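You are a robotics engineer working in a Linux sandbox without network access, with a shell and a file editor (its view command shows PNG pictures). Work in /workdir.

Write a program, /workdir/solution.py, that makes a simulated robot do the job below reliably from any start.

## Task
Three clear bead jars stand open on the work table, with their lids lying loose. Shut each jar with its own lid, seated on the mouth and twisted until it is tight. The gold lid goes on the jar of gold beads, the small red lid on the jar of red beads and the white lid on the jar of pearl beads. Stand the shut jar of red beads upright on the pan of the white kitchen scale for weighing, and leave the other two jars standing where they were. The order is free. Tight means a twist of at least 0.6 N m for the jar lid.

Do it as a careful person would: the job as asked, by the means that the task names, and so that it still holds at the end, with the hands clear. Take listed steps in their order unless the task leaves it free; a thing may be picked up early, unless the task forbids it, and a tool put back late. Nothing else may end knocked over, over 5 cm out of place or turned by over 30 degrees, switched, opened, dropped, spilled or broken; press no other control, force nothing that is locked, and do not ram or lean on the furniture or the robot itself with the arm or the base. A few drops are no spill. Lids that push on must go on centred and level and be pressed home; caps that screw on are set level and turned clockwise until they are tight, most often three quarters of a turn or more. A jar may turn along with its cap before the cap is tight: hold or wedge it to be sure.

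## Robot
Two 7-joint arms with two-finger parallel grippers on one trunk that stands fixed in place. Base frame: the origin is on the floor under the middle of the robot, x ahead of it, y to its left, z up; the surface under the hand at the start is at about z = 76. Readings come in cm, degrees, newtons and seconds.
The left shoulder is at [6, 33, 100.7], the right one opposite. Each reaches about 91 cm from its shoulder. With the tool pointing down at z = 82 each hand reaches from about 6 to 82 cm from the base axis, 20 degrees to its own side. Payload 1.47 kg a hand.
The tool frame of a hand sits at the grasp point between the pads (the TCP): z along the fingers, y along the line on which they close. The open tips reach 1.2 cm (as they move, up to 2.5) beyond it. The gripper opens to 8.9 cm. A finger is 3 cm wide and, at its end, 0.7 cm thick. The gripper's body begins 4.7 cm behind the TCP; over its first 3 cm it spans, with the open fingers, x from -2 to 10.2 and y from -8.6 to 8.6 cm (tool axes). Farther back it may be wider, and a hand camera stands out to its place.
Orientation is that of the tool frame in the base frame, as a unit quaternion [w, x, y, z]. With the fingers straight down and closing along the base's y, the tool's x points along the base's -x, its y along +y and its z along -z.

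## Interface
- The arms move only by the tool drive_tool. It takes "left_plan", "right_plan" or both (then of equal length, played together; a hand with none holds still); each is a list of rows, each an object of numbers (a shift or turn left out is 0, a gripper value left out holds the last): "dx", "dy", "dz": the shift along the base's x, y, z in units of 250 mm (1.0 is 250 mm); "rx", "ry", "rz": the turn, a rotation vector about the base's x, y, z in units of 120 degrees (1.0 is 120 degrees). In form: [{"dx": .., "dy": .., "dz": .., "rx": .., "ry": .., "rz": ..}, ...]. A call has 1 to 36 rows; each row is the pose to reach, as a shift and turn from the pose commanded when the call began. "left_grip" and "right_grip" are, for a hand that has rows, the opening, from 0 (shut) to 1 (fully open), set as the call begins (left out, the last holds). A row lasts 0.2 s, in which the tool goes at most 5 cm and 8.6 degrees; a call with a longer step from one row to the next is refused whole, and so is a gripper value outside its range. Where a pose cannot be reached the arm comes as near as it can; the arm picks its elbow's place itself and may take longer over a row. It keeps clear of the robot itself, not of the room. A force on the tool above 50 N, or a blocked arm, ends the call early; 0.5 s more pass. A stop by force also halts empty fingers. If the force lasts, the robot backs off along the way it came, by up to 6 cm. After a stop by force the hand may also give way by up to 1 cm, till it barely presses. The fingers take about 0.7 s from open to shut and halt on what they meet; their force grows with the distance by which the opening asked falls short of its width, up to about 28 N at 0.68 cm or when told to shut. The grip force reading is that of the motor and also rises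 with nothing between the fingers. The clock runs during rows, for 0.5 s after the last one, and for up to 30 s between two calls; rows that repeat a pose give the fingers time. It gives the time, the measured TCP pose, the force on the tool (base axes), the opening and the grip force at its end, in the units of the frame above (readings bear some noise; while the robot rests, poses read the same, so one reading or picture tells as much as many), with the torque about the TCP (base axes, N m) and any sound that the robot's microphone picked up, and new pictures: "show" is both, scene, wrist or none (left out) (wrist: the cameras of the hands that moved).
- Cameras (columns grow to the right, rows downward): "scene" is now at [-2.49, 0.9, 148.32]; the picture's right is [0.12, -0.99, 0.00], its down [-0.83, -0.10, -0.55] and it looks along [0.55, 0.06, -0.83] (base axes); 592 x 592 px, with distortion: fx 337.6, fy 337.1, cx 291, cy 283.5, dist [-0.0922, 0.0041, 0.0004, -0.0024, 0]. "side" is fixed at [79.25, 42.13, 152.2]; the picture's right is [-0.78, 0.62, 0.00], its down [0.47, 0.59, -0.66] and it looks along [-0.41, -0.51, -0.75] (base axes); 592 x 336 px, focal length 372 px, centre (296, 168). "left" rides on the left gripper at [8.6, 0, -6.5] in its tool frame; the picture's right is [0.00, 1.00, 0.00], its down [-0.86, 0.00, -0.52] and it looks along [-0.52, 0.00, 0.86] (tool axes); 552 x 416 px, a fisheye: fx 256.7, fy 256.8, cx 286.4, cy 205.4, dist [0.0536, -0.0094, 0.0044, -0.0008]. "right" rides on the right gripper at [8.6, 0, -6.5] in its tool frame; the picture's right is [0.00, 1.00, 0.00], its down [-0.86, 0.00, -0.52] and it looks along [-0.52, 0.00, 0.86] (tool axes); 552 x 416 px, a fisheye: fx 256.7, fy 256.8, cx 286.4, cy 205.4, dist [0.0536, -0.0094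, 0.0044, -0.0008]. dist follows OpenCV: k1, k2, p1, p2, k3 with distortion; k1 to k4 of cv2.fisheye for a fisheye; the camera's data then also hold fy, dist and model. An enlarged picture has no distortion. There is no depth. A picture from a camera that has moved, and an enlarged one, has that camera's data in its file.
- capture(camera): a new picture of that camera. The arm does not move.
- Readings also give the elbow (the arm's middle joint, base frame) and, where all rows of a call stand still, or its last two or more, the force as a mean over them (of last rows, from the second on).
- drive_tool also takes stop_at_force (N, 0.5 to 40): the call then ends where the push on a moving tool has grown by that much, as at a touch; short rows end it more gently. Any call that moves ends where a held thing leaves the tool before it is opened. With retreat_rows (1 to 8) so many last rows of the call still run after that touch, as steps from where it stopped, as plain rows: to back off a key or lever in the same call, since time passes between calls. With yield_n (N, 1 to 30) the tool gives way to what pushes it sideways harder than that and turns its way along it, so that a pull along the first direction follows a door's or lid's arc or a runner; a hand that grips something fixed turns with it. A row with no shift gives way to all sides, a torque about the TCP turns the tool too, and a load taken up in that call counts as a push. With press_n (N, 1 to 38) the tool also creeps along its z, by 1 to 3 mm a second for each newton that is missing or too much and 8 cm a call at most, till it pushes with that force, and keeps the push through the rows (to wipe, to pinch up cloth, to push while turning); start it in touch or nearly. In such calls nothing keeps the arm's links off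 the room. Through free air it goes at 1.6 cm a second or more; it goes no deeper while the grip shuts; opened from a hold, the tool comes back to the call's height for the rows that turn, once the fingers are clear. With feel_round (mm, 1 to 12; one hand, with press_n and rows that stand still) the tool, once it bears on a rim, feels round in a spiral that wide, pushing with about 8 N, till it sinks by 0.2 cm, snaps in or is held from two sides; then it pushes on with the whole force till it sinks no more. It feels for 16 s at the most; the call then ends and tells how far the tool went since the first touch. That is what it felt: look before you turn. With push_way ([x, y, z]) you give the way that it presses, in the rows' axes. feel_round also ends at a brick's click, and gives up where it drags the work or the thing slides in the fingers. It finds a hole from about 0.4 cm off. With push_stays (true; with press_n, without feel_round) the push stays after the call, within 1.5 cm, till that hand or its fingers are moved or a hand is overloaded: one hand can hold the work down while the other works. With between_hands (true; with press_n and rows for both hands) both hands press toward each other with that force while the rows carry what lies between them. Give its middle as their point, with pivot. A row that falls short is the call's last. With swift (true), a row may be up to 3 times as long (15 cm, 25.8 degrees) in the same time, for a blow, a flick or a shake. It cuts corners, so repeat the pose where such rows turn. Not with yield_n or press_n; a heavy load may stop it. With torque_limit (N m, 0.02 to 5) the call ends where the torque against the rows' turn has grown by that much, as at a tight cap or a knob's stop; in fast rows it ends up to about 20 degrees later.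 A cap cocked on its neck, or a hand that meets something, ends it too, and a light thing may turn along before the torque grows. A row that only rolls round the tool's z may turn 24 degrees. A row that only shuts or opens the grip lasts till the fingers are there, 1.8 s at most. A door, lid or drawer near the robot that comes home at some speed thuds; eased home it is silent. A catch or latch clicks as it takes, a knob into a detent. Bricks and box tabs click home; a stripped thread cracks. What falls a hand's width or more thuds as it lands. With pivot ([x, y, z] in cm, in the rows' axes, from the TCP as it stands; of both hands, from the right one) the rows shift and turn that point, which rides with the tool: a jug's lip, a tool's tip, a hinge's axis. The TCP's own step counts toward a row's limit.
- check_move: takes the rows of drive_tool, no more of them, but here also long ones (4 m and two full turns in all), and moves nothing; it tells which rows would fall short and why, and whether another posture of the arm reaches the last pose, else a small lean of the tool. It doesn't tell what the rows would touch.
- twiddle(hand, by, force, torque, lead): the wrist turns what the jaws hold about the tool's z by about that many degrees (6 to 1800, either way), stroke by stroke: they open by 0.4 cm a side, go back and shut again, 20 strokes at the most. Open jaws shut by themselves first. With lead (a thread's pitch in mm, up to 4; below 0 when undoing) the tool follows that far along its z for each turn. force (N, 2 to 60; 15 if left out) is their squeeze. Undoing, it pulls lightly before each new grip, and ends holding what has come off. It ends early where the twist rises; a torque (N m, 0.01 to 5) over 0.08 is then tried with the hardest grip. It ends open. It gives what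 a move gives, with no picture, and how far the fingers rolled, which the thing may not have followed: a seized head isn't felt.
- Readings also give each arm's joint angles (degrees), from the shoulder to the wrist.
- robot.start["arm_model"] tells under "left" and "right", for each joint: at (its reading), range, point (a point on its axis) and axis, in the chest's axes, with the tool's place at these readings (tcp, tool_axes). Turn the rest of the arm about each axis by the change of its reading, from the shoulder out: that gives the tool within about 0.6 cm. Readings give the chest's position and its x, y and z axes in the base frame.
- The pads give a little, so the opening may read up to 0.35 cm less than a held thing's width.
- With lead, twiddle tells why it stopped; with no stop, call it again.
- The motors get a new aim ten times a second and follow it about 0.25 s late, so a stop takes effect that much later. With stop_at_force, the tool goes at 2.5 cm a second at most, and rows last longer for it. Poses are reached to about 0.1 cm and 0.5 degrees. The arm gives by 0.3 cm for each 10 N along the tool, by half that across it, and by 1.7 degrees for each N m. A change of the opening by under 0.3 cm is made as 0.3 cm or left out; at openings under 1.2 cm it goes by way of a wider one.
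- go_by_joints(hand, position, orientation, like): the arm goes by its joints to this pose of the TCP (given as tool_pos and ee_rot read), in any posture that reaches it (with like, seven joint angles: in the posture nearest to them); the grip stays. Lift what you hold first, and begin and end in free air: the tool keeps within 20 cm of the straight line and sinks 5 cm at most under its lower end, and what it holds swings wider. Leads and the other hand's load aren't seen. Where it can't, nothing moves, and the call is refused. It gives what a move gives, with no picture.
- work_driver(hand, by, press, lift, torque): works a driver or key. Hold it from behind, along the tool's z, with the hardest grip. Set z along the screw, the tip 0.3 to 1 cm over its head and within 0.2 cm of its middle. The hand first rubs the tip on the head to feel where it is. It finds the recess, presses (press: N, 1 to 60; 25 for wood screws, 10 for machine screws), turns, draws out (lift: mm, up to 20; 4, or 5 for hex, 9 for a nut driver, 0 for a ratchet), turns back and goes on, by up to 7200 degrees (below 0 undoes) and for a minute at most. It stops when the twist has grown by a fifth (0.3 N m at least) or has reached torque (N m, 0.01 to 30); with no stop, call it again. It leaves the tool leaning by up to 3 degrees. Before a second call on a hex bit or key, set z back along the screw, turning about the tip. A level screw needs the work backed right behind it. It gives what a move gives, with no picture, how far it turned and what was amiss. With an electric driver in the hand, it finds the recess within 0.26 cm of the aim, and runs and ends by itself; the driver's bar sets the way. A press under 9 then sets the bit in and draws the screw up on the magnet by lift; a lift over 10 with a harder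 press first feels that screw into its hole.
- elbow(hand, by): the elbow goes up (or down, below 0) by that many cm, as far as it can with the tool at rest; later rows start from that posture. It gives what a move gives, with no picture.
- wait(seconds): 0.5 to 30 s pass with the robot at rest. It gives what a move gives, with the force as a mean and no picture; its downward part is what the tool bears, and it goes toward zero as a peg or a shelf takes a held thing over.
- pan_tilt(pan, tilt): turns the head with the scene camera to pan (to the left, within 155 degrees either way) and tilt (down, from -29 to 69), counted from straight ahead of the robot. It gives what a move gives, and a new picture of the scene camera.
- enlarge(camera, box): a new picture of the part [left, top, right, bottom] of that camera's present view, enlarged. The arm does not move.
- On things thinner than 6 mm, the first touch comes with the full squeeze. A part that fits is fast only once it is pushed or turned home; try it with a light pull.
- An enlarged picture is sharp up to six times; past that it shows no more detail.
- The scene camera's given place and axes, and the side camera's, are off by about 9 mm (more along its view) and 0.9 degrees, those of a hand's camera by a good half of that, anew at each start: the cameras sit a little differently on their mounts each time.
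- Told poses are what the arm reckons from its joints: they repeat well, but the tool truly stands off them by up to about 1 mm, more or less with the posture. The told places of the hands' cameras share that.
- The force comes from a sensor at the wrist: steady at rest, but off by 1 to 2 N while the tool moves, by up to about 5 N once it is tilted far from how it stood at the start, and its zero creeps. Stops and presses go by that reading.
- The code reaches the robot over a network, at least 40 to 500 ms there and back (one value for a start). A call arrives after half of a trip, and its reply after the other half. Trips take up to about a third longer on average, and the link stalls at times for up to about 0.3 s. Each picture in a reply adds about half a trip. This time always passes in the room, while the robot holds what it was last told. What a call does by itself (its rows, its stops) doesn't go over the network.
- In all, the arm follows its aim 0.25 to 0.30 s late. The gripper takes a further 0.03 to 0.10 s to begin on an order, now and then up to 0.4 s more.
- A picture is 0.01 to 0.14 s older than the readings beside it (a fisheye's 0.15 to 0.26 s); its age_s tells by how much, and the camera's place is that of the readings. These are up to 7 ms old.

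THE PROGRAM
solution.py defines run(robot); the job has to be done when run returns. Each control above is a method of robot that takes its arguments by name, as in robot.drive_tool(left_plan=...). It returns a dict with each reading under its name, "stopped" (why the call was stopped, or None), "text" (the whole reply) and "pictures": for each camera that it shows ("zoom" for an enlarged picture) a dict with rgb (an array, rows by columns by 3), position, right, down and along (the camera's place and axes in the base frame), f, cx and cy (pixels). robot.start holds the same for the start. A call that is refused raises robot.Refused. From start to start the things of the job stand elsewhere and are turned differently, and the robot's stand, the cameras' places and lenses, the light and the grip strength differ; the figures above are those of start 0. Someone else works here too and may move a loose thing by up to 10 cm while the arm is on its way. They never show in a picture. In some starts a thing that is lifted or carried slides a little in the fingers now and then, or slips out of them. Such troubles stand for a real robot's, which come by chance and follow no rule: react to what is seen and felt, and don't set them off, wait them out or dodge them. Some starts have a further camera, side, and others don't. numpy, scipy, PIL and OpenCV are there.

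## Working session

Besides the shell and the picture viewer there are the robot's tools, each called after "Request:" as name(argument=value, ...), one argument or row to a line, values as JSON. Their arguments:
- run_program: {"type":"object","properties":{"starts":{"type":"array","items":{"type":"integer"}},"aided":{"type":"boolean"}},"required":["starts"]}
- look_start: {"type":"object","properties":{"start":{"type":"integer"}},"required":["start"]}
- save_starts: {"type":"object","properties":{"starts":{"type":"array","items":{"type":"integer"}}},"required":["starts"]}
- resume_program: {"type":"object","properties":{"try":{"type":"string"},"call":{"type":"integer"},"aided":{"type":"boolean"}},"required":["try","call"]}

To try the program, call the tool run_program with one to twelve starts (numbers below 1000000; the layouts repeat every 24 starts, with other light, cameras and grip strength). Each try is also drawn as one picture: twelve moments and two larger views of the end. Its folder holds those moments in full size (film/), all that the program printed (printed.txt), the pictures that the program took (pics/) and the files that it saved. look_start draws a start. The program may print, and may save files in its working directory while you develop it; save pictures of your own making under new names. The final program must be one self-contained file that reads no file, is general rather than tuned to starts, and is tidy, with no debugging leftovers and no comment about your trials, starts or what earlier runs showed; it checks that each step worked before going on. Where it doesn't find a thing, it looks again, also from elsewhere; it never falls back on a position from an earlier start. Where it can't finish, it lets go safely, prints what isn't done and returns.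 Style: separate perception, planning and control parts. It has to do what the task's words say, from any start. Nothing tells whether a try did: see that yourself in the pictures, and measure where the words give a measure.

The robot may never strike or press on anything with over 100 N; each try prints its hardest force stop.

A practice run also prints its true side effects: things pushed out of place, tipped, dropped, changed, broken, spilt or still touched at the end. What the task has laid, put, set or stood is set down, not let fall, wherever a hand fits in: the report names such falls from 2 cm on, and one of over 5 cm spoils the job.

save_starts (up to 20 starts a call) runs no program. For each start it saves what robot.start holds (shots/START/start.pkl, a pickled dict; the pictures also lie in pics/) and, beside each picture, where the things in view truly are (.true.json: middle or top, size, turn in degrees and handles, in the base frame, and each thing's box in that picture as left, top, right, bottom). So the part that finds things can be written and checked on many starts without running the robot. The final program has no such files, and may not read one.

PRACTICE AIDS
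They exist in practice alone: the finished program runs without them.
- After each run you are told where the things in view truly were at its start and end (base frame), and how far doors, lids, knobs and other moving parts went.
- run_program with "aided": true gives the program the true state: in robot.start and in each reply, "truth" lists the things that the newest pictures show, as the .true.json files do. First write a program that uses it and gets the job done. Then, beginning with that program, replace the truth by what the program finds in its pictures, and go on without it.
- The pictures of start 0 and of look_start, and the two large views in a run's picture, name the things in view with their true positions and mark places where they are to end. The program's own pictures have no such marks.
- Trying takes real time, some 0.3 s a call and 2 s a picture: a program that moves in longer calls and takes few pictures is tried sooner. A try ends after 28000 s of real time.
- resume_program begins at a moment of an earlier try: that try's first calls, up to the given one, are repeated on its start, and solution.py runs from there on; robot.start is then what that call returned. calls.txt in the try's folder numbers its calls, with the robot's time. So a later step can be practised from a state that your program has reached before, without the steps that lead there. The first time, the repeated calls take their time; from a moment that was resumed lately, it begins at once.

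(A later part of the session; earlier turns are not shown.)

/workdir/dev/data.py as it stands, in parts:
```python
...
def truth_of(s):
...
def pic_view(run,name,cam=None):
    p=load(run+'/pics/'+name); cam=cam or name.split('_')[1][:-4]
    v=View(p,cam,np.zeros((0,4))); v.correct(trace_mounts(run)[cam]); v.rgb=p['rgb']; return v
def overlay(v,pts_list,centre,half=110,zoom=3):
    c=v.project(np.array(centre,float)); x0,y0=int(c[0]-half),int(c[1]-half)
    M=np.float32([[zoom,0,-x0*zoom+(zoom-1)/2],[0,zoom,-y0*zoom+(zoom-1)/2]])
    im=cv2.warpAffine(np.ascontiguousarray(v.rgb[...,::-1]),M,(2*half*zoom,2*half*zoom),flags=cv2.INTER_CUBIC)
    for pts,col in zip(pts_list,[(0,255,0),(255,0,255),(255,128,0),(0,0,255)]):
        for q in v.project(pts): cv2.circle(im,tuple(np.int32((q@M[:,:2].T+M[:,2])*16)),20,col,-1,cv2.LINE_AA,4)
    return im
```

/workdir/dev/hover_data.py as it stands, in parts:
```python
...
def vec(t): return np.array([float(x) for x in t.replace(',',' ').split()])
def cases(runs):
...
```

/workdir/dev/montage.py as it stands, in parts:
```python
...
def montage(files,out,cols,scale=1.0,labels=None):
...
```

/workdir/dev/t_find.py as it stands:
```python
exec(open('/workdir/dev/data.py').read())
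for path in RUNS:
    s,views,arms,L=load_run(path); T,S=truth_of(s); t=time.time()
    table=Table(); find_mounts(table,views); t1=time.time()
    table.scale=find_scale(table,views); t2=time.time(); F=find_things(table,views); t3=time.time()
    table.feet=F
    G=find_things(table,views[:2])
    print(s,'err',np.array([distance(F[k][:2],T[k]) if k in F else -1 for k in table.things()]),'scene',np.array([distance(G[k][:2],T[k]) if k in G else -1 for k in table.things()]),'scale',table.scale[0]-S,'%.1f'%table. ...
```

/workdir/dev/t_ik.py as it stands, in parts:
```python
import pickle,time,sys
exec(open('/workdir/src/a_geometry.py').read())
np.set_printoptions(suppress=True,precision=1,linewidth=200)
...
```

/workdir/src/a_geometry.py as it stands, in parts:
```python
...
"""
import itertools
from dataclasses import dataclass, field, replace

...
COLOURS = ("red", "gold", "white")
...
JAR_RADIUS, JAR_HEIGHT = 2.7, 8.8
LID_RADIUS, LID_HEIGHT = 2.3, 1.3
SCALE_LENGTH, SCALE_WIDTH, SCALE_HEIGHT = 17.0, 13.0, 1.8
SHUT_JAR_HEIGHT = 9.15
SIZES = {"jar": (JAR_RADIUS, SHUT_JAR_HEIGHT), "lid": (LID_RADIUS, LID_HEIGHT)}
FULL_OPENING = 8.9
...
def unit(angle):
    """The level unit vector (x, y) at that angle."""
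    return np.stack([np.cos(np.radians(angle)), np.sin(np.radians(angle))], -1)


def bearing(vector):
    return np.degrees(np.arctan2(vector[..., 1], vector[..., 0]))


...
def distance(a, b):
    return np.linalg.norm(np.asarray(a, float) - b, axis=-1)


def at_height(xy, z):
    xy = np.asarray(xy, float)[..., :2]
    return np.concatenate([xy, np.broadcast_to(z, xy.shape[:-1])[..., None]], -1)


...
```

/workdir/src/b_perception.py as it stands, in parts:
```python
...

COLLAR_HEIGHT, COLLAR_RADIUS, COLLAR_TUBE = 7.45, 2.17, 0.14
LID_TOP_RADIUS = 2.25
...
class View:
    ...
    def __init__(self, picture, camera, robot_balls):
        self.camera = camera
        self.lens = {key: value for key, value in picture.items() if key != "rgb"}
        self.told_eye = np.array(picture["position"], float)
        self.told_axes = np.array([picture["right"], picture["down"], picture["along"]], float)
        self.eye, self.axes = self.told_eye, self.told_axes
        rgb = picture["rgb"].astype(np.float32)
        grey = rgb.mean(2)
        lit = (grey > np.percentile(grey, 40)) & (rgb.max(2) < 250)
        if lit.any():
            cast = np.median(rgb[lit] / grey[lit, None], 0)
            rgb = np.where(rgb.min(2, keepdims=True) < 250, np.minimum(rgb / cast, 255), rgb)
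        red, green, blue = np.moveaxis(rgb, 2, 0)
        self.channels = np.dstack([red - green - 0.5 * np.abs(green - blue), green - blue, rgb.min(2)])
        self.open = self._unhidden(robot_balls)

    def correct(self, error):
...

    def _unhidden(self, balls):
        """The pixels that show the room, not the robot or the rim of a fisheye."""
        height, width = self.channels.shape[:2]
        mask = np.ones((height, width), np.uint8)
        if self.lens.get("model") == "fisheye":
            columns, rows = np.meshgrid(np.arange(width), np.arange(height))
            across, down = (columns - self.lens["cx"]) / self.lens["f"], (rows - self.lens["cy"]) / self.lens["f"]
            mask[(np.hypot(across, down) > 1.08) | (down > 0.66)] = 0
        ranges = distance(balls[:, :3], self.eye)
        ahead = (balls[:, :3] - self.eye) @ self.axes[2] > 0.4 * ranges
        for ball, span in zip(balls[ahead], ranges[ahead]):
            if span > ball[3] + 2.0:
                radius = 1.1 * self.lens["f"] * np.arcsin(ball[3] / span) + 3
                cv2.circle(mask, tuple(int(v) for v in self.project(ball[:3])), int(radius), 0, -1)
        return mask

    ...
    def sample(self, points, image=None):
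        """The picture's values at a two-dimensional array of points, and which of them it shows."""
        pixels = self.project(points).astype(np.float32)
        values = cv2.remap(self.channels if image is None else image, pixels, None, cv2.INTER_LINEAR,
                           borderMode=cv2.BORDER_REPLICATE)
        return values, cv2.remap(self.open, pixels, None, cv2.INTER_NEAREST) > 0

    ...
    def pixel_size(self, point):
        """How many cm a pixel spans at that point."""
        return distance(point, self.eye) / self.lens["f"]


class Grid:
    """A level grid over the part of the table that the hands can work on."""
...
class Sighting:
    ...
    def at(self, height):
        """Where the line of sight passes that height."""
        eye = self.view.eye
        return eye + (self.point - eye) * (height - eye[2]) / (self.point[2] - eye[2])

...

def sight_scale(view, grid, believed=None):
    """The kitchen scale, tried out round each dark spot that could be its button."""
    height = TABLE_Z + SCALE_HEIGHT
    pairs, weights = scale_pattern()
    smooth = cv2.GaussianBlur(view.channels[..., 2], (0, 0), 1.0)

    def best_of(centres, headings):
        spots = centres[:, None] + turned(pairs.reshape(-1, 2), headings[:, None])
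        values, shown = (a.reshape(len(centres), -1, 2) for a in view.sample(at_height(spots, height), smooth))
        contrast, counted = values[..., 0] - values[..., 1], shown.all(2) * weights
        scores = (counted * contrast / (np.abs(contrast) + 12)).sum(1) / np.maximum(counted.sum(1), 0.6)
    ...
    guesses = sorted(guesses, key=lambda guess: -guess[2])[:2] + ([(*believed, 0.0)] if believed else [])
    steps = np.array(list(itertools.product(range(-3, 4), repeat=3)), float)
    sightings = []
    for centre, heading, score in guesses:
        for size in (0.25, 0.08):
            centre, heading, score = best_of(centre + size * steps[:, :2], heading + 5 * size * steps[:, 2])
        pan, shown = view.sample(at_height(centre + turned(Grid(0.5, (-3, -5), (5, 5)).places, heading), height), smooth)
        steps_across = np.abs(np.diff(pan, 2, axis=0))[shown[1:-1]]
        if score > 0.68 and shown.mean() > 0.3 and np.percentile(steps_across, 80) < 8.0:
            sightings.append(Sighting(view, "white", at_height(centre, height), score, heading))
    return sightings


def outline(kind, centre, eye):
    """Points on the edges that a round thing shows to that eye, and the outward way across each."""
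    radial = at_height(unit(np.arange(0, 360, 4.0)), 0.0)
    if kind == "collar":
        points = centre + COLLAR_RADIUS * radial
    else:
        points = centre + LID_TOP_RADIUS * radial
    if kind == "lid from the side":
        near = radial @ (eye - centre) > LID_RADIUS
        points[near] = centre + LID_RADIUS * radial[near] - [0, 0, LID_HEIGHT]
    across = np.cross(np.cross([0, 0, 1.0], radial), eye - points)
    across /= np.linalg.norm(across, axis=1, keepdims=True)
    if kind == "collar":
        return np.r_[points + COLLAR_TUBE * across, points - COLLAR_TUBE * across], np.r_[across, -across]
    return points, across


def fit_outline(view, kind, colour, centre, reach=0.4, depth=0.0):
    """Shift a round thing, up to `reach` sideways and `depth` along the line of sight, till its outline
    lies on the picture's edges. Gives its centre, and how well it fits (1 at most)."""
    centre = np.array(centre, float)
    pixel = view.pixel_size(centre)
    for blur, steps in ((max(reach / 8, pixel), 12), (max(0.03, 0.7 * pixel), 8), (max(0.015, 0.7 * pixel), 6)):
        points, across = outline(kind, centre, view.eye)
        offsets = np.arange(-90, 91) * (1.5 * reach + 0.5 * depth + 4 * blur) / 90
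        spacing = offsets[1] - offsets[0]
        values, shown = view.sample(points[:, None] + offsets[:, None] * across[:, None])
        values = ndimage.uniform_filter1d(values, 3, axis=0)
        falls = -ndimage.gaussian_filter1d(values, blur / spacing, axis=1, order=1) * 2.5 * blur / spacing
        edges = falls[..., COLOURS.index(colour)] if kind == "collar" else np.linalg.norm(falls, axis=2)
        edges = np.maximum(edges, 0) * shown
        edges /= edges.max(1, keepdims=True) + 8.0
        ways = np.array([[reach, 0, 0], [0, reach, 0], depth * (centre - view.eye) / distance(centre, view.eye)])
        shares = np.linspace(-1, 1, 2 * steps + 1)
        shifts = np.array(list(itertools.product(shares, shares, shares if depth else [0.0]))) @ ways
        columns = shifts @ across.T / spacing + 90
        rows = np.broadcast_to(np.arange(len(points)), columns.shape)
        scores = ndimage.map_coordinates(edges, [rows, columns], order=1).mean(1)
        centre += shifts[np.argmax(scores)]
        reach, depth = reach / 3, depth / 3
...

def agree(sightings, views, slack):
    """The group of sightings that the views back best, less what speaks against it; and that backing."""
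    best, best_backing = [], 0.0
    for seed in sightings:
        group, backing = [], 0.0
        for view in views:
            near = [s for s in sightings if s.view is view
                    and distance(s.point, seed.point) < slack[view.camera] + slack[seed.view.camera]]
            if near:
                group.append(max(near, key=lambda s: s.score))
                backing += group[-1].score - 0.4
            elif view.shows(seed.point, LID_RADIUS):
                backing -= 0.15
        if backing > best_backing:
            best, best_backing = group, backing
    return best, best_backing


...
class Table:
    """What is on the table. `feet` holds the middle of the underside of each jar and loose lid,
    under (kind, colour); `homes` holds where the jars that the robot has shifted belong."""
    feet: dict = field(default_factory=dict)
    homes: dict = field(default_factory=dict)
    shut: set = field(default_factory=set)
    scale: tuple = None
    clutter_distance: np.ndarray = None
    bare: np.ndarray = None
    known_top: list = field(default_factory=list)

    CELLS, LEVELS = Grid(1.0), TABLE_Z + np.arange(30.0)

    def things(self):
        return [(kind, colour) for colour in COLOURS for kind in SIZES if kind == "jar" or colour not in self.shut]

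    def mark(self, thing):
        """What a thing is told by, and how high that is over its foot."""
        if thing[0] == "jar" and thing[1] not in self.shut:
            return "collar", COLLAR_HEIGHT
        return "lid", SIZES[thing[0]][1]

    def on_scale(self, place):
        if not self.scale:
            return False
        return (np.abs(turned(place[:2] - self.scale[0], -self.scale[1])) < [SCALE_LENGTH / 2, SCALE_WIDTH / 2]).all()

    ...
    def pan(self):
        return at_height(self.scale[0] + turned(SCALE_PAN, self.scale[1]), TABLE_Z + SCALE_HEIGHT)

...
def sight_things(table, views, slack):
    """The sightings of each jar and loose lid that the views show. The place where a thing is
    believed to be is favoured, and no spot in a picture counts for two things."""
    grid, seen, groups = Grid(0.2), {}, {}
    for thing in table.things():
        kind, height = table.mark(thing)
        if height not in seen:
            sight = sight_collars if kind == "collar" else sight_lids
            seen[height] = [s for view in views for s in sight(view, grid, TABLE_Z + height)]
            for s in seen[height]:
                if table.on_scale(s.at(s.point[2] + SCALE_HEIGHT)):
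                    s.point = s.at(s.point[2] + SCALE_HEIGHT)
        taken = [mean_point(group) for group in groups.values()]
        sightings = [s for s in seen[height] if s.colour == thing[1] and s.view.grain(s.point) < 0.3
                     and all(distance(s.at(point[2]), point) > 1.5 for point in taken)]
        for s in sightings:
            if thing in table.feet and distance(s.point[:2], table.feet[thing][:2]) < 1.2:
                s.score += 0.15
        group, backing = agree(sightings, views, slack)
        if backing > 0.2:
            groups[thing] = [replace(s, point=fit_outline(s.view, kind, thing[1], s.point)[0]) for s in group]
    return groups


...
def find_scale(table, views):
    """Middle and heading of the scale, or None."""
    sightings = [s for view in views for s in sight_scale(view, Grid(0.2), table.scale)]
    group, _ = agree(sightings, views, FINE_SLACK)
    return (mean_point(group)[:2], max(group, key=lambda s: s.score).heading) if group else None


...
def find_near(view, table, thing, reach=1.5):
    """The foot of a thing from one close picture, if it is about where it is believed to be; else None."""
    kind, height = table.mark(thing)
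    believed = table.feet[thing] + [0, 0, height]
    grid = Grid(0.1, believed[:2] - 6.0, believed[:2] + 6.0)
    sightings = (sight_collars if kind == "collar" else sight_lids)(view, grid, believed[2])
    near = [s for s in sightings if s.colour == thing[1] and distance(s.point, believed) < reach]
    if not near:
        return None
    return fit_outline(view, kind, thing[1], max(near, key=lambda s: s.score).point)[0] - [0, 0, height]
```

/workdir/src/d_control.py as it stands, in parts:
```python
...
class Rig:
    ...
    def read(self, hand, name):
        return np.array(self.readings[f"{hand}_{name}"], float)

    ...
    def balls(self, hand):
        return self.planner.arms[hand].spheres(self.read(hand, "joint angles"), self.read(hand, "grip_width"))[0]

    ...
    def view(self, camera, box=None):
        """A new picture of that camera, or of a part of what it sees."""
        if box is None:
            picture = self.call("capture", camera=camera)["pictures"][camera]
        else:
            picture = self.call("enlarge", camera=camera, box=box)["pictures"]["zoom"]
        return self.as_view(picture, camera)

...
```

```bash
cd /workdir; python3 - <<'E'
import re
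p='src/b_perception.py'; s=open(p).read()
a=s.index('def outline('); b=s.index('def agree(')
s=s[:a]+'''def outline(kind, centre, eye):
    """Points on the edges that a collar or a lid shows to that eye, and the outward way across each."""
    radial = at_height(unit(bearing(eye - centre) + np.arange(-180, 180, 2.0)), 0.0)
    points = centre + (COLLAR_RADIUS if kind == "collar" else LID_TOP_RADIUS) * radial
    if kind == "lid":
        near = radial[radial @ (eye - centre) > LID_RADIUS]
        points, radial = np.r_[points, centre + LID_RADIUS * near - [0, 0, LID_HEIGHT]], np.r_[radial, near]
    across = np.cross(np.cross([0, 0, 1.0], radial), eye - points)
    across /= np.linalg.norm(across, axis=1, keepdims=True)
    if kind == "collar":
        return np.r_[points + COLLAR_TUBE * across, points - COLLAR_TUBE * across], np.r_[across, -across]
    return points, across


def fit_outline(view, kind, colour, centre, reach=0.4, depth=0.0):
    """Shift a collar or a lid's top, up to `reach` sideways and `depth` along the line of sight, till its
    outline lies on the picture's edges. Gives its centre, and how well it fits (1 at most)."""
    centre = np.array(centre, float)
    pixel = view.pixel_size(centre)
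    for blur, steps in ((max(reach / 10, pixel), 12), (max(0.03, 0.7 * pixel), 8), (max(0.015, 0.7 * pixel), 6)):
        points, across = outline(kind, centre, view.eye)
        offsets = np.arange(-90, 91) * (1.5 * reach + 0.5 * depth + 4 * blur) / 90
        spacing = offsets[1] - offsets[0]
        values = view.sample(points[:, None] + offsets[:, None] * across[:, None])[0]
        values, across = ndimage.uniform_filter1d(values, 5, axis=0)[::2], across[::2]
        falls = -ndimage.gaussian_filter1d(values, blur / spacing, axis=1, order=1) * 2.5 * blur / spacing
        edges = np.maximum(falls[..., COLOURS.index(colour)], 0) if kind == "collar" else np.linalg.norm(falls, axis=2)
        ways = np.array([[reach, 0, 0], [0, reach, 0], depth * (centre - view.eye) / distance(centre, view.eye)])
        shares = np.linspace(-1, 1, 2 * steps + 1)
        shifts = np.array(list(itertools.product(shares, shares, shares if depth else [0.0]))) @ ways
        columns = shifts @ across.T / spacing + 90
        rows = np.broadcast_to(np.arange(len(across)), columns.shape)
        scores = ndimage.map_coordinates(edges / (edges + 15.0), [rows, columns], order=1).mean(1)
        centre += shifts[np.argmax(scores)]
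        reach, depth = reach / 3, depth / 3
    return centre, float(scores.max())


'''+s[b:]
s=s.replace('COLLAR_HEIGHT, COLLAR_RADIUS, COLLAR_TUBE = 7.45, 2.17, 0.14','COLLAR_HEIGHT, COLLAR_RADIUS, COLLAR_TUBE = 7.45, 2.155, 0.14')
open(p,'w').write(s)
E
cat > dev/t_hover2.py <<'E'
exec(open('/workdir/dev/hover_data.py').read())
C=[c for c in cases(sorted(glob.glob('/workdir/runs/01[45]_*'))) if c['looks'] and c['looks'][0]['true'] is not None and c['looks'][0]['true'][4]<20]
E=[]
for c in C:
    k=c['looks'][0]; u=unit(c['heading']); A=np.array([[*u,0],[-u[1],u[0],0],[0,0,1]])
    v=pic_view(c['run'],c['collar_pic']); col,f=fit_outline(v,'collar',c['colour'],c['guess'],0.6,0.8)
    w=pic_view(c['run'],k['pic']); exp=k['tcp'][:3]-[0,0,1.28]+col-c['guess']
    top,g=fit_outline(w,'lid',c['colour'],exp,0.9,0.9)
    true=k['true'][:3]+[0,0,0.66]-np.r_[c['jar'][:2],83.45]
    e=A@(top-col-true); E.append(np.r_[e,A@(col-np.r_[c['jar'][:2],83.45]),f,g])
E=np.array(E); print(len(E),'median',np.median(E,0),'sd',E.std(0),'min',E.min(0),'max',E.max(0))
E
python3 dev/t_hover2.py; python3 dev/t_find.py
```

```text
21 median [-0.01 -0.02  0.    0.01 -0.02 -0.12  0.59  0.59] sd [0.04 0.04 0.06 0.11 0.1  0.09 0.06 0.06] min [-0.1  -0.11 -0.09 -0.18 -0.14 -0.31  0.53  0.46] max [0.08 0.04 0.09 0.2  0.27 0.03 0.74 0.66]
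0 err [0.11 0.25 0.08 0.05 0.18 0.11] scene [0.12 0.27 0.1  0.04 0.18 0.06] scale [0.02 0.36] 0.4 True t 10.1 0.5 5.0
1 err [0.03 0.07 0.03 0.05 0.04 0.05] scene [0.03 0.11 0.05 0.03 0.05 0.01] scale [-0.01  0.12] 0.8 True t 9.7 0.5 5.2
2 err [0.04 0.11 0.09 0.08 0.06 0.04] scene [0.04 0.08 0.14 0.07 0.06 0.04] scale [-0.07 -0.04] 1.2 True t 9.7 0.5 4.7
3 err [0.11 0.09 0.25 0.17 0.19 0.08] scene [0.12 0.11 0.25 0.18 0.18 0.06] scale [0.01 0.11] 0.0 True t 9.4 0.5 4.6
4 err [0.09 0.16 0.1  0.12 0.08 0.09] scene [0.09 0.16 0.09 0.15 0.13 0.02] scale [-0.24  0.04] 0.8 True t 9.4 0.5 4.8
5 err [0.13 0.17 0.11 0.2  0.13 0.12] scene [0.14 0.16 0.13 0.2  0.14 0.07] scale [-0.14 -0.07] -0.4 True t 9.9 0.5 4.8
7 err [0.09 0.09 0.02 0.04 0.06 0.1 ] scene [0.09 0.11 0.03 0.06 0.09 0.06] scale [-0.05  0.17] 0.0 True t 9.3 0.5 4.6
8 err [0.14 0.2  0.12 0.13 0.12 0.11] scene [0.12 0.2  0.14 0.11 0.11 0.17] scale [-0.26 -0.07] 0.4 True t 9.5 0.5 4.7
9 err [0.18 0.23 0.1  0.11 0.07 0.13] scene [0.16 0.26 0.13 0.11 0.06 0.14] scale [-0.34 -0.15] 0.8 True t 9.0 0.5 4.4
10 err [0.08 0.06 0.03 0.01 0.04 0.05] scene [ 0.07  0.07  0.03 -1.    0.03  0.07] scale [-0.09  0.02] -0.4 True t 9.0 0.5 4.4
11 err [0.3  0.32 0.15 0.16 0.23 0.23] scene [0.3  0.27 0.16 0.19 0.29 0.21] scale [-0.1  -0.35] 0.4 True t 9.1 0.5 4.4
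13 err [0.17 0.12 0.02 0.1  0.15 0.06] scene [0.16 0.13 0.05 0.12 0.08 0.04] scale [-0.03  0.1 ] 0.0 True t 9.3 0.5 4.7
16 err [0.04 0.07 0.22 0.19 0.05 0.11] scene [0.03 0.03 0.26 0.16 0.02 0.13] scale [-0.03  0.16] 2.4 True t 9.5 0.5 4.4
19 err [0.12 0.12 0.12 0.08 0.08 0.1 ] scene [0.11 0.15 0.12 0.09 0.09 0.11] scale [-0.17  0.08] 2.0 True t 8.8 0.5 4.5
20 err [0.04 0.07 0.11 0.06 0.12 0.11] scene [0.03 0.08 0.12 0.07 0.12 0.08] scale [0.01 0.18] 1.2 True t 8.6 0.5 4.7
22 err [0.06 0.05 0.06 0.1  0.03 0.06] scene [0.05 0.08 0.06 0.11 0.03 0.06] scale [-0.07  0.03] 2.1 True t 9.4 0.5 4.6
```

```bash
cd /workdir; cat > dev/t_near.py <<'E'
exec(open('/workdir/dev/hover_data.py').read())
ims=[];labels=[]
for run in sorted(glob.glob('/workdir/runs/01[45]_*')):
    L=open(run+'/trace.txt').read().split('\n')
    pics=sorted((f for f in os.listdir(run+'/pics') if f.endswith(('left.png','right.png')) and not f.startswith('000_')),key=lambda f:int(f.split('_')[0]))
    caps=[i for i,l in enumerate(L) if re.match(r'\d+ capture (left|right)',l)]
    seen=set()
    for i,pic in zip(caps,pics):
        l=[x for x in L[i+1:i+3] if "# find_near ('lid'" in x]
        if not l or 'None' in l[0]: continue
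        colour=l[0].split("'")[3]; foot=vec(re.search(r'\) \[([^]]*)\]',l[0]).group(1))
        key=(colour,round(foot[0]/2),round(foot[1]/2))
        if key in seen: continue
        seen.add(key)
        tr=[vec(t) for t in re.findall(r"\('jar', ([^)]*)\)",L[i])]; tr=[t for t in tr if distance(t[:2],foot[:2])<2]
        v=pic_view(run,pic); top,f=fit_outline(v,'lid',colour,foot+[0,0,1.3])
        top2,f2=fit_outline(v,'lid',colour,foot+[0,0,1.3],0.4,1.0)
        print(run[-6:],pic,colour,foot,'fit %.2f %.2f'%(f,f2),'dz %.2f'%(top2[2]-77.3),*( ['err',top[:2]-tr[0][:2],'tilt',tr[0][4]] if tr else ['FALSE']))
        if not tr or tr[0][4]>20 or len(ims)<4:
            ims.append(overlay(v,[outline('lid',top,v.eye)[0][::12]],top,half=50,zoom=2)); labels.append('%s %s %.2f'%(run[-1],colour,f))
montage(ims,'/tmp/m.png',6,1.0,labels=labels)
E
python3 dev/t_near.py
```

```text
start1 048_left.png white [46.06  9.04 76.  ] fit 0.68 0.68 dz -0.02 err [0.06 0.01] tilt 0.0
start1 152_left.png gold [57.04 20.96 76.  ] fit 0.71 0.71 dz -0.08 err [ 0.01 -0.03] tilt 0.0
start1 244_right.png red [ 67.02 -26.    76.  ] fit 0.79 0.79 dz -0.19 err [0.   0.01] tilt 0.0
start0 049_left.png white [46.03 14.07 76.  ] fit 0.57 0.57 dz -0.11 err [-0.    0.07] tilt 0.0
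start0 148_right.png red [ 67.01 -20.81  76.  ] fit 0.76 0.76 dz -0.21 err [0.03 0.22] tilt 0.0
start0 222_left.png gold [57.08 26.04 76.  ] fit 0.74 0.74 dz -0.04 err [0.05 0.02] tilt 0.0
start0 312_right.png gold [46.28 16.69 76.  ] fit 0.61 0.61 dz -0.67 err [0.   0.16] tilt 180.0
start0 448_right.png white [ 77.11 -10.68  76.  ] fit 0.32 0.33 dz -0.79 FALSE
start0 517_right.png white [ 42.69 -22.3   76.  ] fit 0.39 0.41 dz -0.49 FALSE
start0 1215_right.png white [ 43.03 -22.56  76.  ] fit 0.42 0.44 dz 1.29 FALSE
start2 048_left.png white [51.04 19.06 76.  ] fit 0.71 0.71 dz -0.10 err [0.06 0.03] tilt 0.0
start2 114_left.png gold [62.05 31.05 76.  ] fit 0.79 0.79 dz -0.02 err [0.04 0.02] tilt 0.0
start2 170_right.png red [ 71.94 -16.1   76.  ] fit 0.73 0.73 dz -0.08 err [-0.08 -0.07] tilt 0.0
start2 182_right.png red [60.  -4.1 76. ] fit 0.76 0.76 dz -0.12 err [-0.02 -0.06] tilt 0.0
start2 304_left.png white [89.22 15.04 76.  ] fit 0.33 0.35 dz -1.44 FALSE
start2 364_right.png white [ 60.41 -17.65  76.  ] fit 0.31 0.37 dz 1.39 FALSE
start3 048_right.png red [ 62.07 -15.95  76.  ] fit 0.69 0.69 dz 0.04 FALSE
start3 115_left.png white [41.09 19.17 76.  ] fit 0.70 0.70 dz 0.06 err [0.11 0.15] tilt 0.0
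start3 244_left.png gold [51.99 31.18 76.  ] fit 0.74 0.74 dz -0.19 err [0.02 0.15] tilt 0.0
start3 330_right.png white [ 50.43 -17.69  76.  ] fit 0.38 0.39 dz -1.33 FALSE
start4 048_left.png white [51.08 19.02 76.  ] fit 0.70 0.70 dz 0.02 err [ 0.1 -0. ] tilt 0.0
start4 115_left.png gold [62.09 30.96 76.  ] fit 0.72 0.72 dz 0.05 err [ 0.06 -0.02] tilt 0.0
start4 197_right.png red [ 71.9  -16.08  76.  ] fit 0.77 0.77 dz 0.00 err [-0.11 -0.06] tilt 0.0
start4 209_right.png red [ 68.95 -19.13  76.  ] fit 0.75 0.76 dz 0.00 err [-0.06 -0.11] tilt 0.0
start4 225_right.png red [ 69.01 -19.03  76.  ] fit 0.70 0.71 dz 0.19 err [ 0.   -0.04] tilt 0.0
start5 048_left.png gold [67.11 31.   76.  ] fit 0.75 0.76 dz 0.17 err [0.1  0.01] tilt 0.0
start5 114_left.png white [56.08 19.04 76.  ] fit 0.74 0.74 dz 0.15 err [0.11 0.03] tilt 0.0
start5 214_right.png red [ 77.02 -16.05  76.  ] fit 0.81 0.81 dz -0.06 err [-0.01 -0.1 ] tilt 0.0
start5 226_right.png red [66.05 -9.89 76.  ] fit 0.81 0.81 dz -0.08 err [ 0.02 -0.05] tilt 0.0
start5 319_left.png gold [57.6  14.65 76.  ] fit 0.70 0.71 dz -0.71 FALSE
start5 331_left.png gold [66.03  7.97 76.  ] fit 0.76 0.76 dz -0.36 FALSE
start5 449_right.png red [48.43 -6.94 76.  ] fit 0.58 0.60 dz -0.86 FALSE
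start7 050_left.png white [51.08 14.02 76.  ] fit 0.71 0.71 dz -0.12 err [ 0.06 -0.01] tilt 0.0
start7 121_right.png red [ 72.06 -20.91  76.  ] fit 0.74 0.74 dz -0.04 err [0.02 0.07] tilt 0.0
start7 202_right.png white [ 82.06 -10.67  76.  ] fit 0.32 0.33 dz 0.83 FALSE
start7 273_right.png white [ 60.31 -31.52  77.8 ] fit 0.34 0.35 dz 3.14 FALSE
start7 366_left.png gold [62.09 26.02 76.  ] fit 0.72 0.72 dz -0.10 err [ 0.07 -0.01] tilt 0.0
start7 497_left.png white [89.47 10.29 76.  ] fit 0.26 0.26 dz 0.02 FALSE
```

View /tmp/m.png

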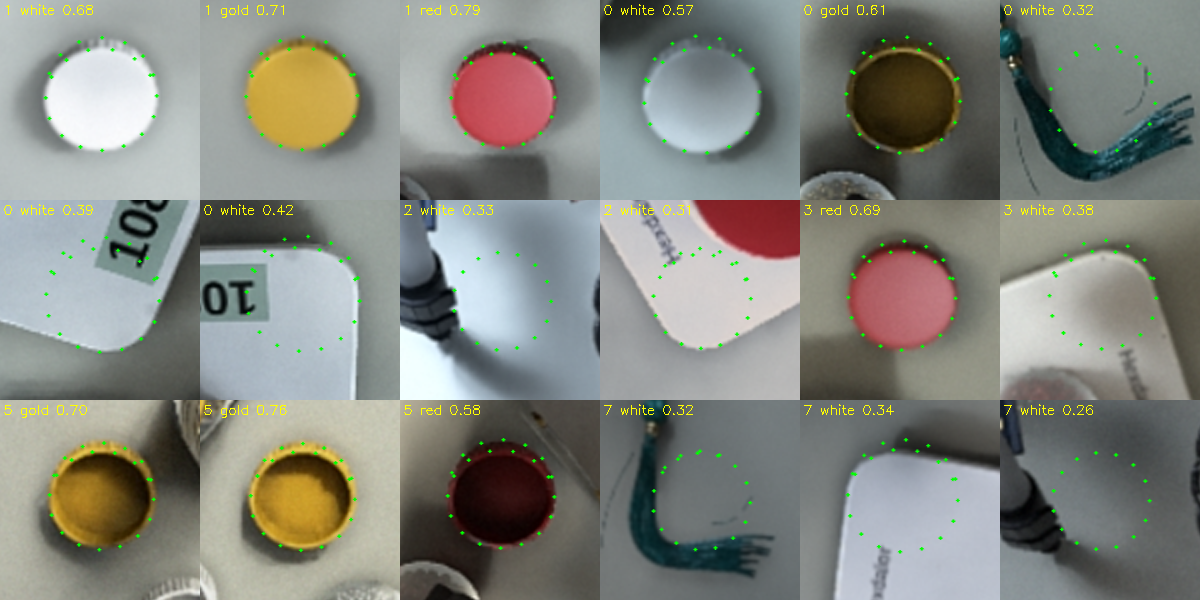

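```bash
cd /workdir; cat > dev/t_near2.py <<'E'
exec(open('/workdir/dev/hover_data.py').read())
def roundness(view, top):
    points, across = outline("lid", top, view.eye)
    offsets=np.arange(-16,17)*0.02
    values=view.sample(points[:,None]+offsets[:,None]*across[:,None])[0]
    values=ndimage.uniform_filter1d(values,5,axis=0)
    edges=np.linalg.norm(ndimage.gaussian_filter1d(values,1.5,axis=1,order=1),axis=2)
    return (np.abs(offsets[edges.argmax(1)])<0.09).mean()
def hollow(view, top):
    ring=at_height(unit(np.arange(0,360,5.0)),0.0)
    smooth=view.channels.sum(2)
    rim,inside=view.sample(top+np.array([2.12,1.8])[:,None,None]*ring,smooth)[0]
    return np.median(rim/inside), np.percentile(rim/inside,75)
for run in sorted(glob.glob('/workdir/runs/01[45]_*')):
    L=open(run+'/trace.txt').read().split('\n')
    pics=sorted((f for f in os.listdir(run+'/pics') if f.endswith(('left.png','right.png')) and not f.startswith('000_')),key=lambda f:int(f.split('_')[0]))
    caps=[i for i,l in enumerate(L) if re.match(r'\d+ capture (left|right)',l)]
    seen=set(); out=[]
    for i,pic in zip(caps,pics):
        l=[x for x in L[i+1:i+3] if "# find_near ('lid'" in x]
        if not l or 'None' in l[0]: continue
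        colour=l[0].split("'")[3]; foot=vec(re.search(r'\) \[([^]]*)\]',l[0]).group(1))
        key=(colour,round(foot[0]/2),round(foot[1]/2))
        if key in seen: continue
        seen.add(key)
        v=pic_view(run,pic); top,f=fit_outline(v,'lid',colour,foot+[0,0,1.3])
        out.append('%s%s f%.2f r%.2f h%.2f/%.2f'%(pic[:4],colour[0],f,roundness(v,top),*hollow(v,top)))
    print(run[-6:],' | '.join(out))
E
python3 dev/t_near2.py
```

```text
start1 048_w f0.68 r0.80 h0.97/1.02 | 152_g f0.71 r0.69 h0.99/1.02 | 244_r f0.79 r0.87 h0.96/0.98
start0 049_w f0.57 r0.82 h0.99/1.03 | 148_r f0.76 r0.88 h0.95/1.00 | 222_g f0.74 r0.57 h0.98/1.01 | 312_g f0.61 r0.25 h2.71/3.31 | 448_w f0.32 r0.35 h0.92/1.00 | 517_w f0.39 r0.41 h0.99/1.01 | 1215w f0.42 r0.43 h1.00/1.04
start2 048_w f0.71 r0.81 h0.99/1.00 | 114_g f0.79 r0.68 h1.03/1.04 | 170_r f0.73 r0.77 h0.94/1.00 | 182_r f0.76 r0.76 h0.94/0.98 | 304_w f0.33 r0.29 h0.95/0.97 | 364_w f0.31 r0.46 h1.00/1.01
start3 048_r f0.69 r0.76 h0.92/0.95 | 115_w f0.70 r0.82 h0.99/1.01 | 244_g f0.74 r0.83 h1.03/1.05 | 330_w f0.38 r0.37 h1.03/1.05
start4 048_w f0.70 r0.78 h0.98/0.99 | 115_g f0.72 r0.50 h0.97/1.00 | 197_r f0.77 r0.76 h0.98/1.00 | 209_r f0.75 r0.75 h0.96/1.00 | 225_r f0.70 r0.76 h0.98/1.04
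start5 048_g f0.75 r0.65 h1.01/1.03 | 114_w f0.74 r0.83 h1.00/1.02 | 214_r f0.81 r0.87 h0.93/1.05 | 226_r f0.81 r0.86 h0.91/1.02 | 319_g f0.70 r0.62 h1.39/2.04 | 331_g f0.76 r0.59 h1.33/1.64 | 449_r f0.58 r0.43 h2.54/3.78
start7 050_w f0.71 r0.85 h1.00/1.03 | 121_r f0.74 r0.76 h0.91/0.97 | 202_w f0.32 r0.28 h0.93/0.99 | 273_w f0.34 r0.36 h1.00/1.01 | 366_g f0.72 r0.75 h1.01/1.05 | 497_w f0.26 r0.59 h0.96/0.99
```

```bash
cd /workdir; python3 - <<'E'
p='src/b_perception.py'; s=open(p).read()
s=s.replace('''        self.open = self._unhidden(robot_balls)
''','''        self.open = np.ones(grey.shape, np.uint8)
        if self.lens.get("model") == "fisheye":
            rows, columns = np.indices(grey.shape)
            across, down = (columns - self.lens["cx"]) / self.lens["f"], (rows - self.lens["cy"]) / self.lens["f"]
            self.open[(np.hypot(across, down) > 1.08) | (down > 0.66)] = 0
        self.open = self.open_beside(robot_balls)
''')
a=s.index('    def _unhidden('); b=s.index('        ranges = distance(balls[:, :3], self.eye)')
s=s[:a]+'''    def open_beside(self, balls):
        """The pixels that still show the room if these balls stand in the way."""
        mask = self.open.copy()
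'''+s[b:]
s=s.replace('''def sight_scale(view, grid, believed=None):
    """The kitchen scale, tried out round each dark spot that could be its button."""
''','''def sight_scale(view, grid, believed=None):
    """The kitchen scale, tried out where it is believed to be and round each dark spot that could be its button."""
''')
s=s.replace('''        if score > 0.68 and shown.mean() > 0.3 and np.percentile(steps_across, 80) < 8.0:
''','''        expected = believed and distance(centre, believed[0]) < 1.0
        if score > 0.68 and (expected or shown.mean() > 0.3 and np.percentile(steps_across, 80) < 8.0):
''')
s=s.replace('''    sightings = [s for view in views for s in sight_scale(view, Grid(0.2), table.scale)]
''','''    jars = [np.r_[foot + [0, 0, height], JAR_RADIUS] for thing, foot in table.feet.items() if thing[0] == "jar"
            for height in (1.5, 4.5, 7.5)]
    views = [copy.copy(view) for view in views]
    for view in views:
        view.open = view.open_beside(np.reshape(jars, (-1, 4)))
    sightings = [s for view in views for s in sight_scale(view, Grid(0.2), table.scale)]
''')
s=s.replace('''    under (kind, colour); `homes` holds where the jars that the robot has shifted belong."""
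''','''    under (kind, colour); `homes` holds where the jars that the robot has shifted belong. Jars in `lidded`
    have their lid on top, those in `shut` have it tight. `misses` lists where things were sought in vain."""
''')
s=s.replace('''    shut: set = field(default_factory=set)
''','''    lidded: set = field(default_factory=set)
    shut: set = field(default_factory=set)
    misses: list = field(default_factory=list)
''')
s=s.replace('if kind == "jar" or colour not in self.shut]','if kind == "jar" or colour not in self.lidded]')
s=s.replace('if thing[0] == "jar" and thing[1] not in self.shut:','if thing[0] == "jar" and thing[1] not in self.lidded:')
s=s.replace('''    def on_scale(self, place):''','''    def ruled_out(self, thing, place):
        return sum(sought == thing and distance(place[:2], foot[:2]) < 2.0 for sought, foot in self.misses) >= 2

    def on_scale(self, place):''')
s=s.replace('''                     and all(distance(s.at(point[2]), point) > 1.5 for point in taken)]''','''                     and all(distance(s.at(point[2]), point) > 1.5 for point in taken)
                     and not table.ruled_out(thing, s.point)]''')
s=s.replace('''    return fit_outline(view, kind, thing[1], max(near, key=lambda s: s.score).point)[0] - [0, 0, height]
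''','''    centre, fit = fit_outline(view, kind, thing[1], max(near, key=lambda s: s.score).point)
    return centre - [0, 0, height] if thing[0] == "jar" or fit > 0.47 else None


def lies_upside_down(view, foot):
    """Whether the lid there shows a light rim round a dark hollow."""
    rings = at_height(np.array([2.12, 1.8])[:, None, None] * unit(np.arange(0, 360, 5.0)), LID_HEIGHT)
    rim, hollow = view.sample(foot + rings)[0].sum(2)
    return np.percentile(rim / np.maximum(hollow, 1.0), 75) > 1.2
''')
open(p,'w').write(s)
p='src/a_geometry.py'; s=open(p).read()
s=s.replace('import itertools\n','import copy\nimport itertools\n')
s=s.replace('SHUT_JAR_HEIGHT = 9.15\n','SEATED_JAR_HEIGHT, SHUT_JAR_HEIGHT = 9.45, 9.15\n')
open(p,'w').write(s)
E
cat > dev/t_scale2.py <<'E'
exec(open('/workdir/dev/hover_data.py').read())
for run in sorted(glob.glob('/workdir/runs/01[45]_*')):
    s=int(run.split('start')[1]); T,S=truth_of(s)
    L=open(run+'/trace.txt').read().split('\n')
    k=[i for i,l in enumerate(L) if "CARRY ('jar', 'red')" in l and '77.8' in l]
    if not k: continue
    pics=sorted((f for f in os.listdir(run+'/pics') if f.endswith(('left.png','right.png','zoom.png')) and not f.startswith('000_')),key=lambda f:int(f.split('_')[0]))
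    caps=[i for i,l in enumerate(L) if re.match(r'\d+ (capture|enlarge)',l)]
    table=Table(); table.scale=(S+[0.2,0.1],1.0); table.feet={('jar','red'):table.pan()}
    out=[]
    for i,pic in list((i,p) for i,p in zip(caps,pics) if i>k[-1])[3:15]:
        v=pic_view(run,pic,'scene' if 'zoom' in pic else None); r=find_scale(table,[v])
        out.append(pic[:5]+(' %.1f,%.0f'%(distance(r[0],S),r[1]) if r else ' -'))
    print(s,' | '.join(out))
E
python3 dev/t_scale2.py
```

```text
1 342_r 0.1,0 | 343_z - | 344_z 0.0,1
0 440_r 0.4,-0 | 441_z - | 442_z 0.4,2 | 448_r - | 449_z - | 450_z 0.4,1 | 456_z - | 457_z 0.4,2 | 460_l - | 463_l - | 466_l 66.3,-109 | 470_r 0.4,2
2 296_r 0.1,1 | 297_z - | 298_z 0.1,1 | 304_l - | 305_z - | 306_z 0.1,1 | 310_z - | 311_z 0.1,1 | 315_l 0.3,2 | 318_l - | 321_l - | 325_r 0.0,1
3 209_r 0.3,-1 | 210_z - | 211_z 0.2,1 | 216_l - | 217_z - | 218_z 0.2,1 | 228_l - | 229_z - | 230_z 0.2,1 | 236_r - | 237_z - | 238_z -
4 287_r 0.4,-0 | 288_z - | 289_z 0.2,1 | 293_z - | 294_z 0.2,2 | 297_l 0.4,1 | 300_l - | 303_l 0.4,1 | 307_r 0.1,1 | 311_r 0.3,0 | 314_r 0.3,-1 | 318_l -
```

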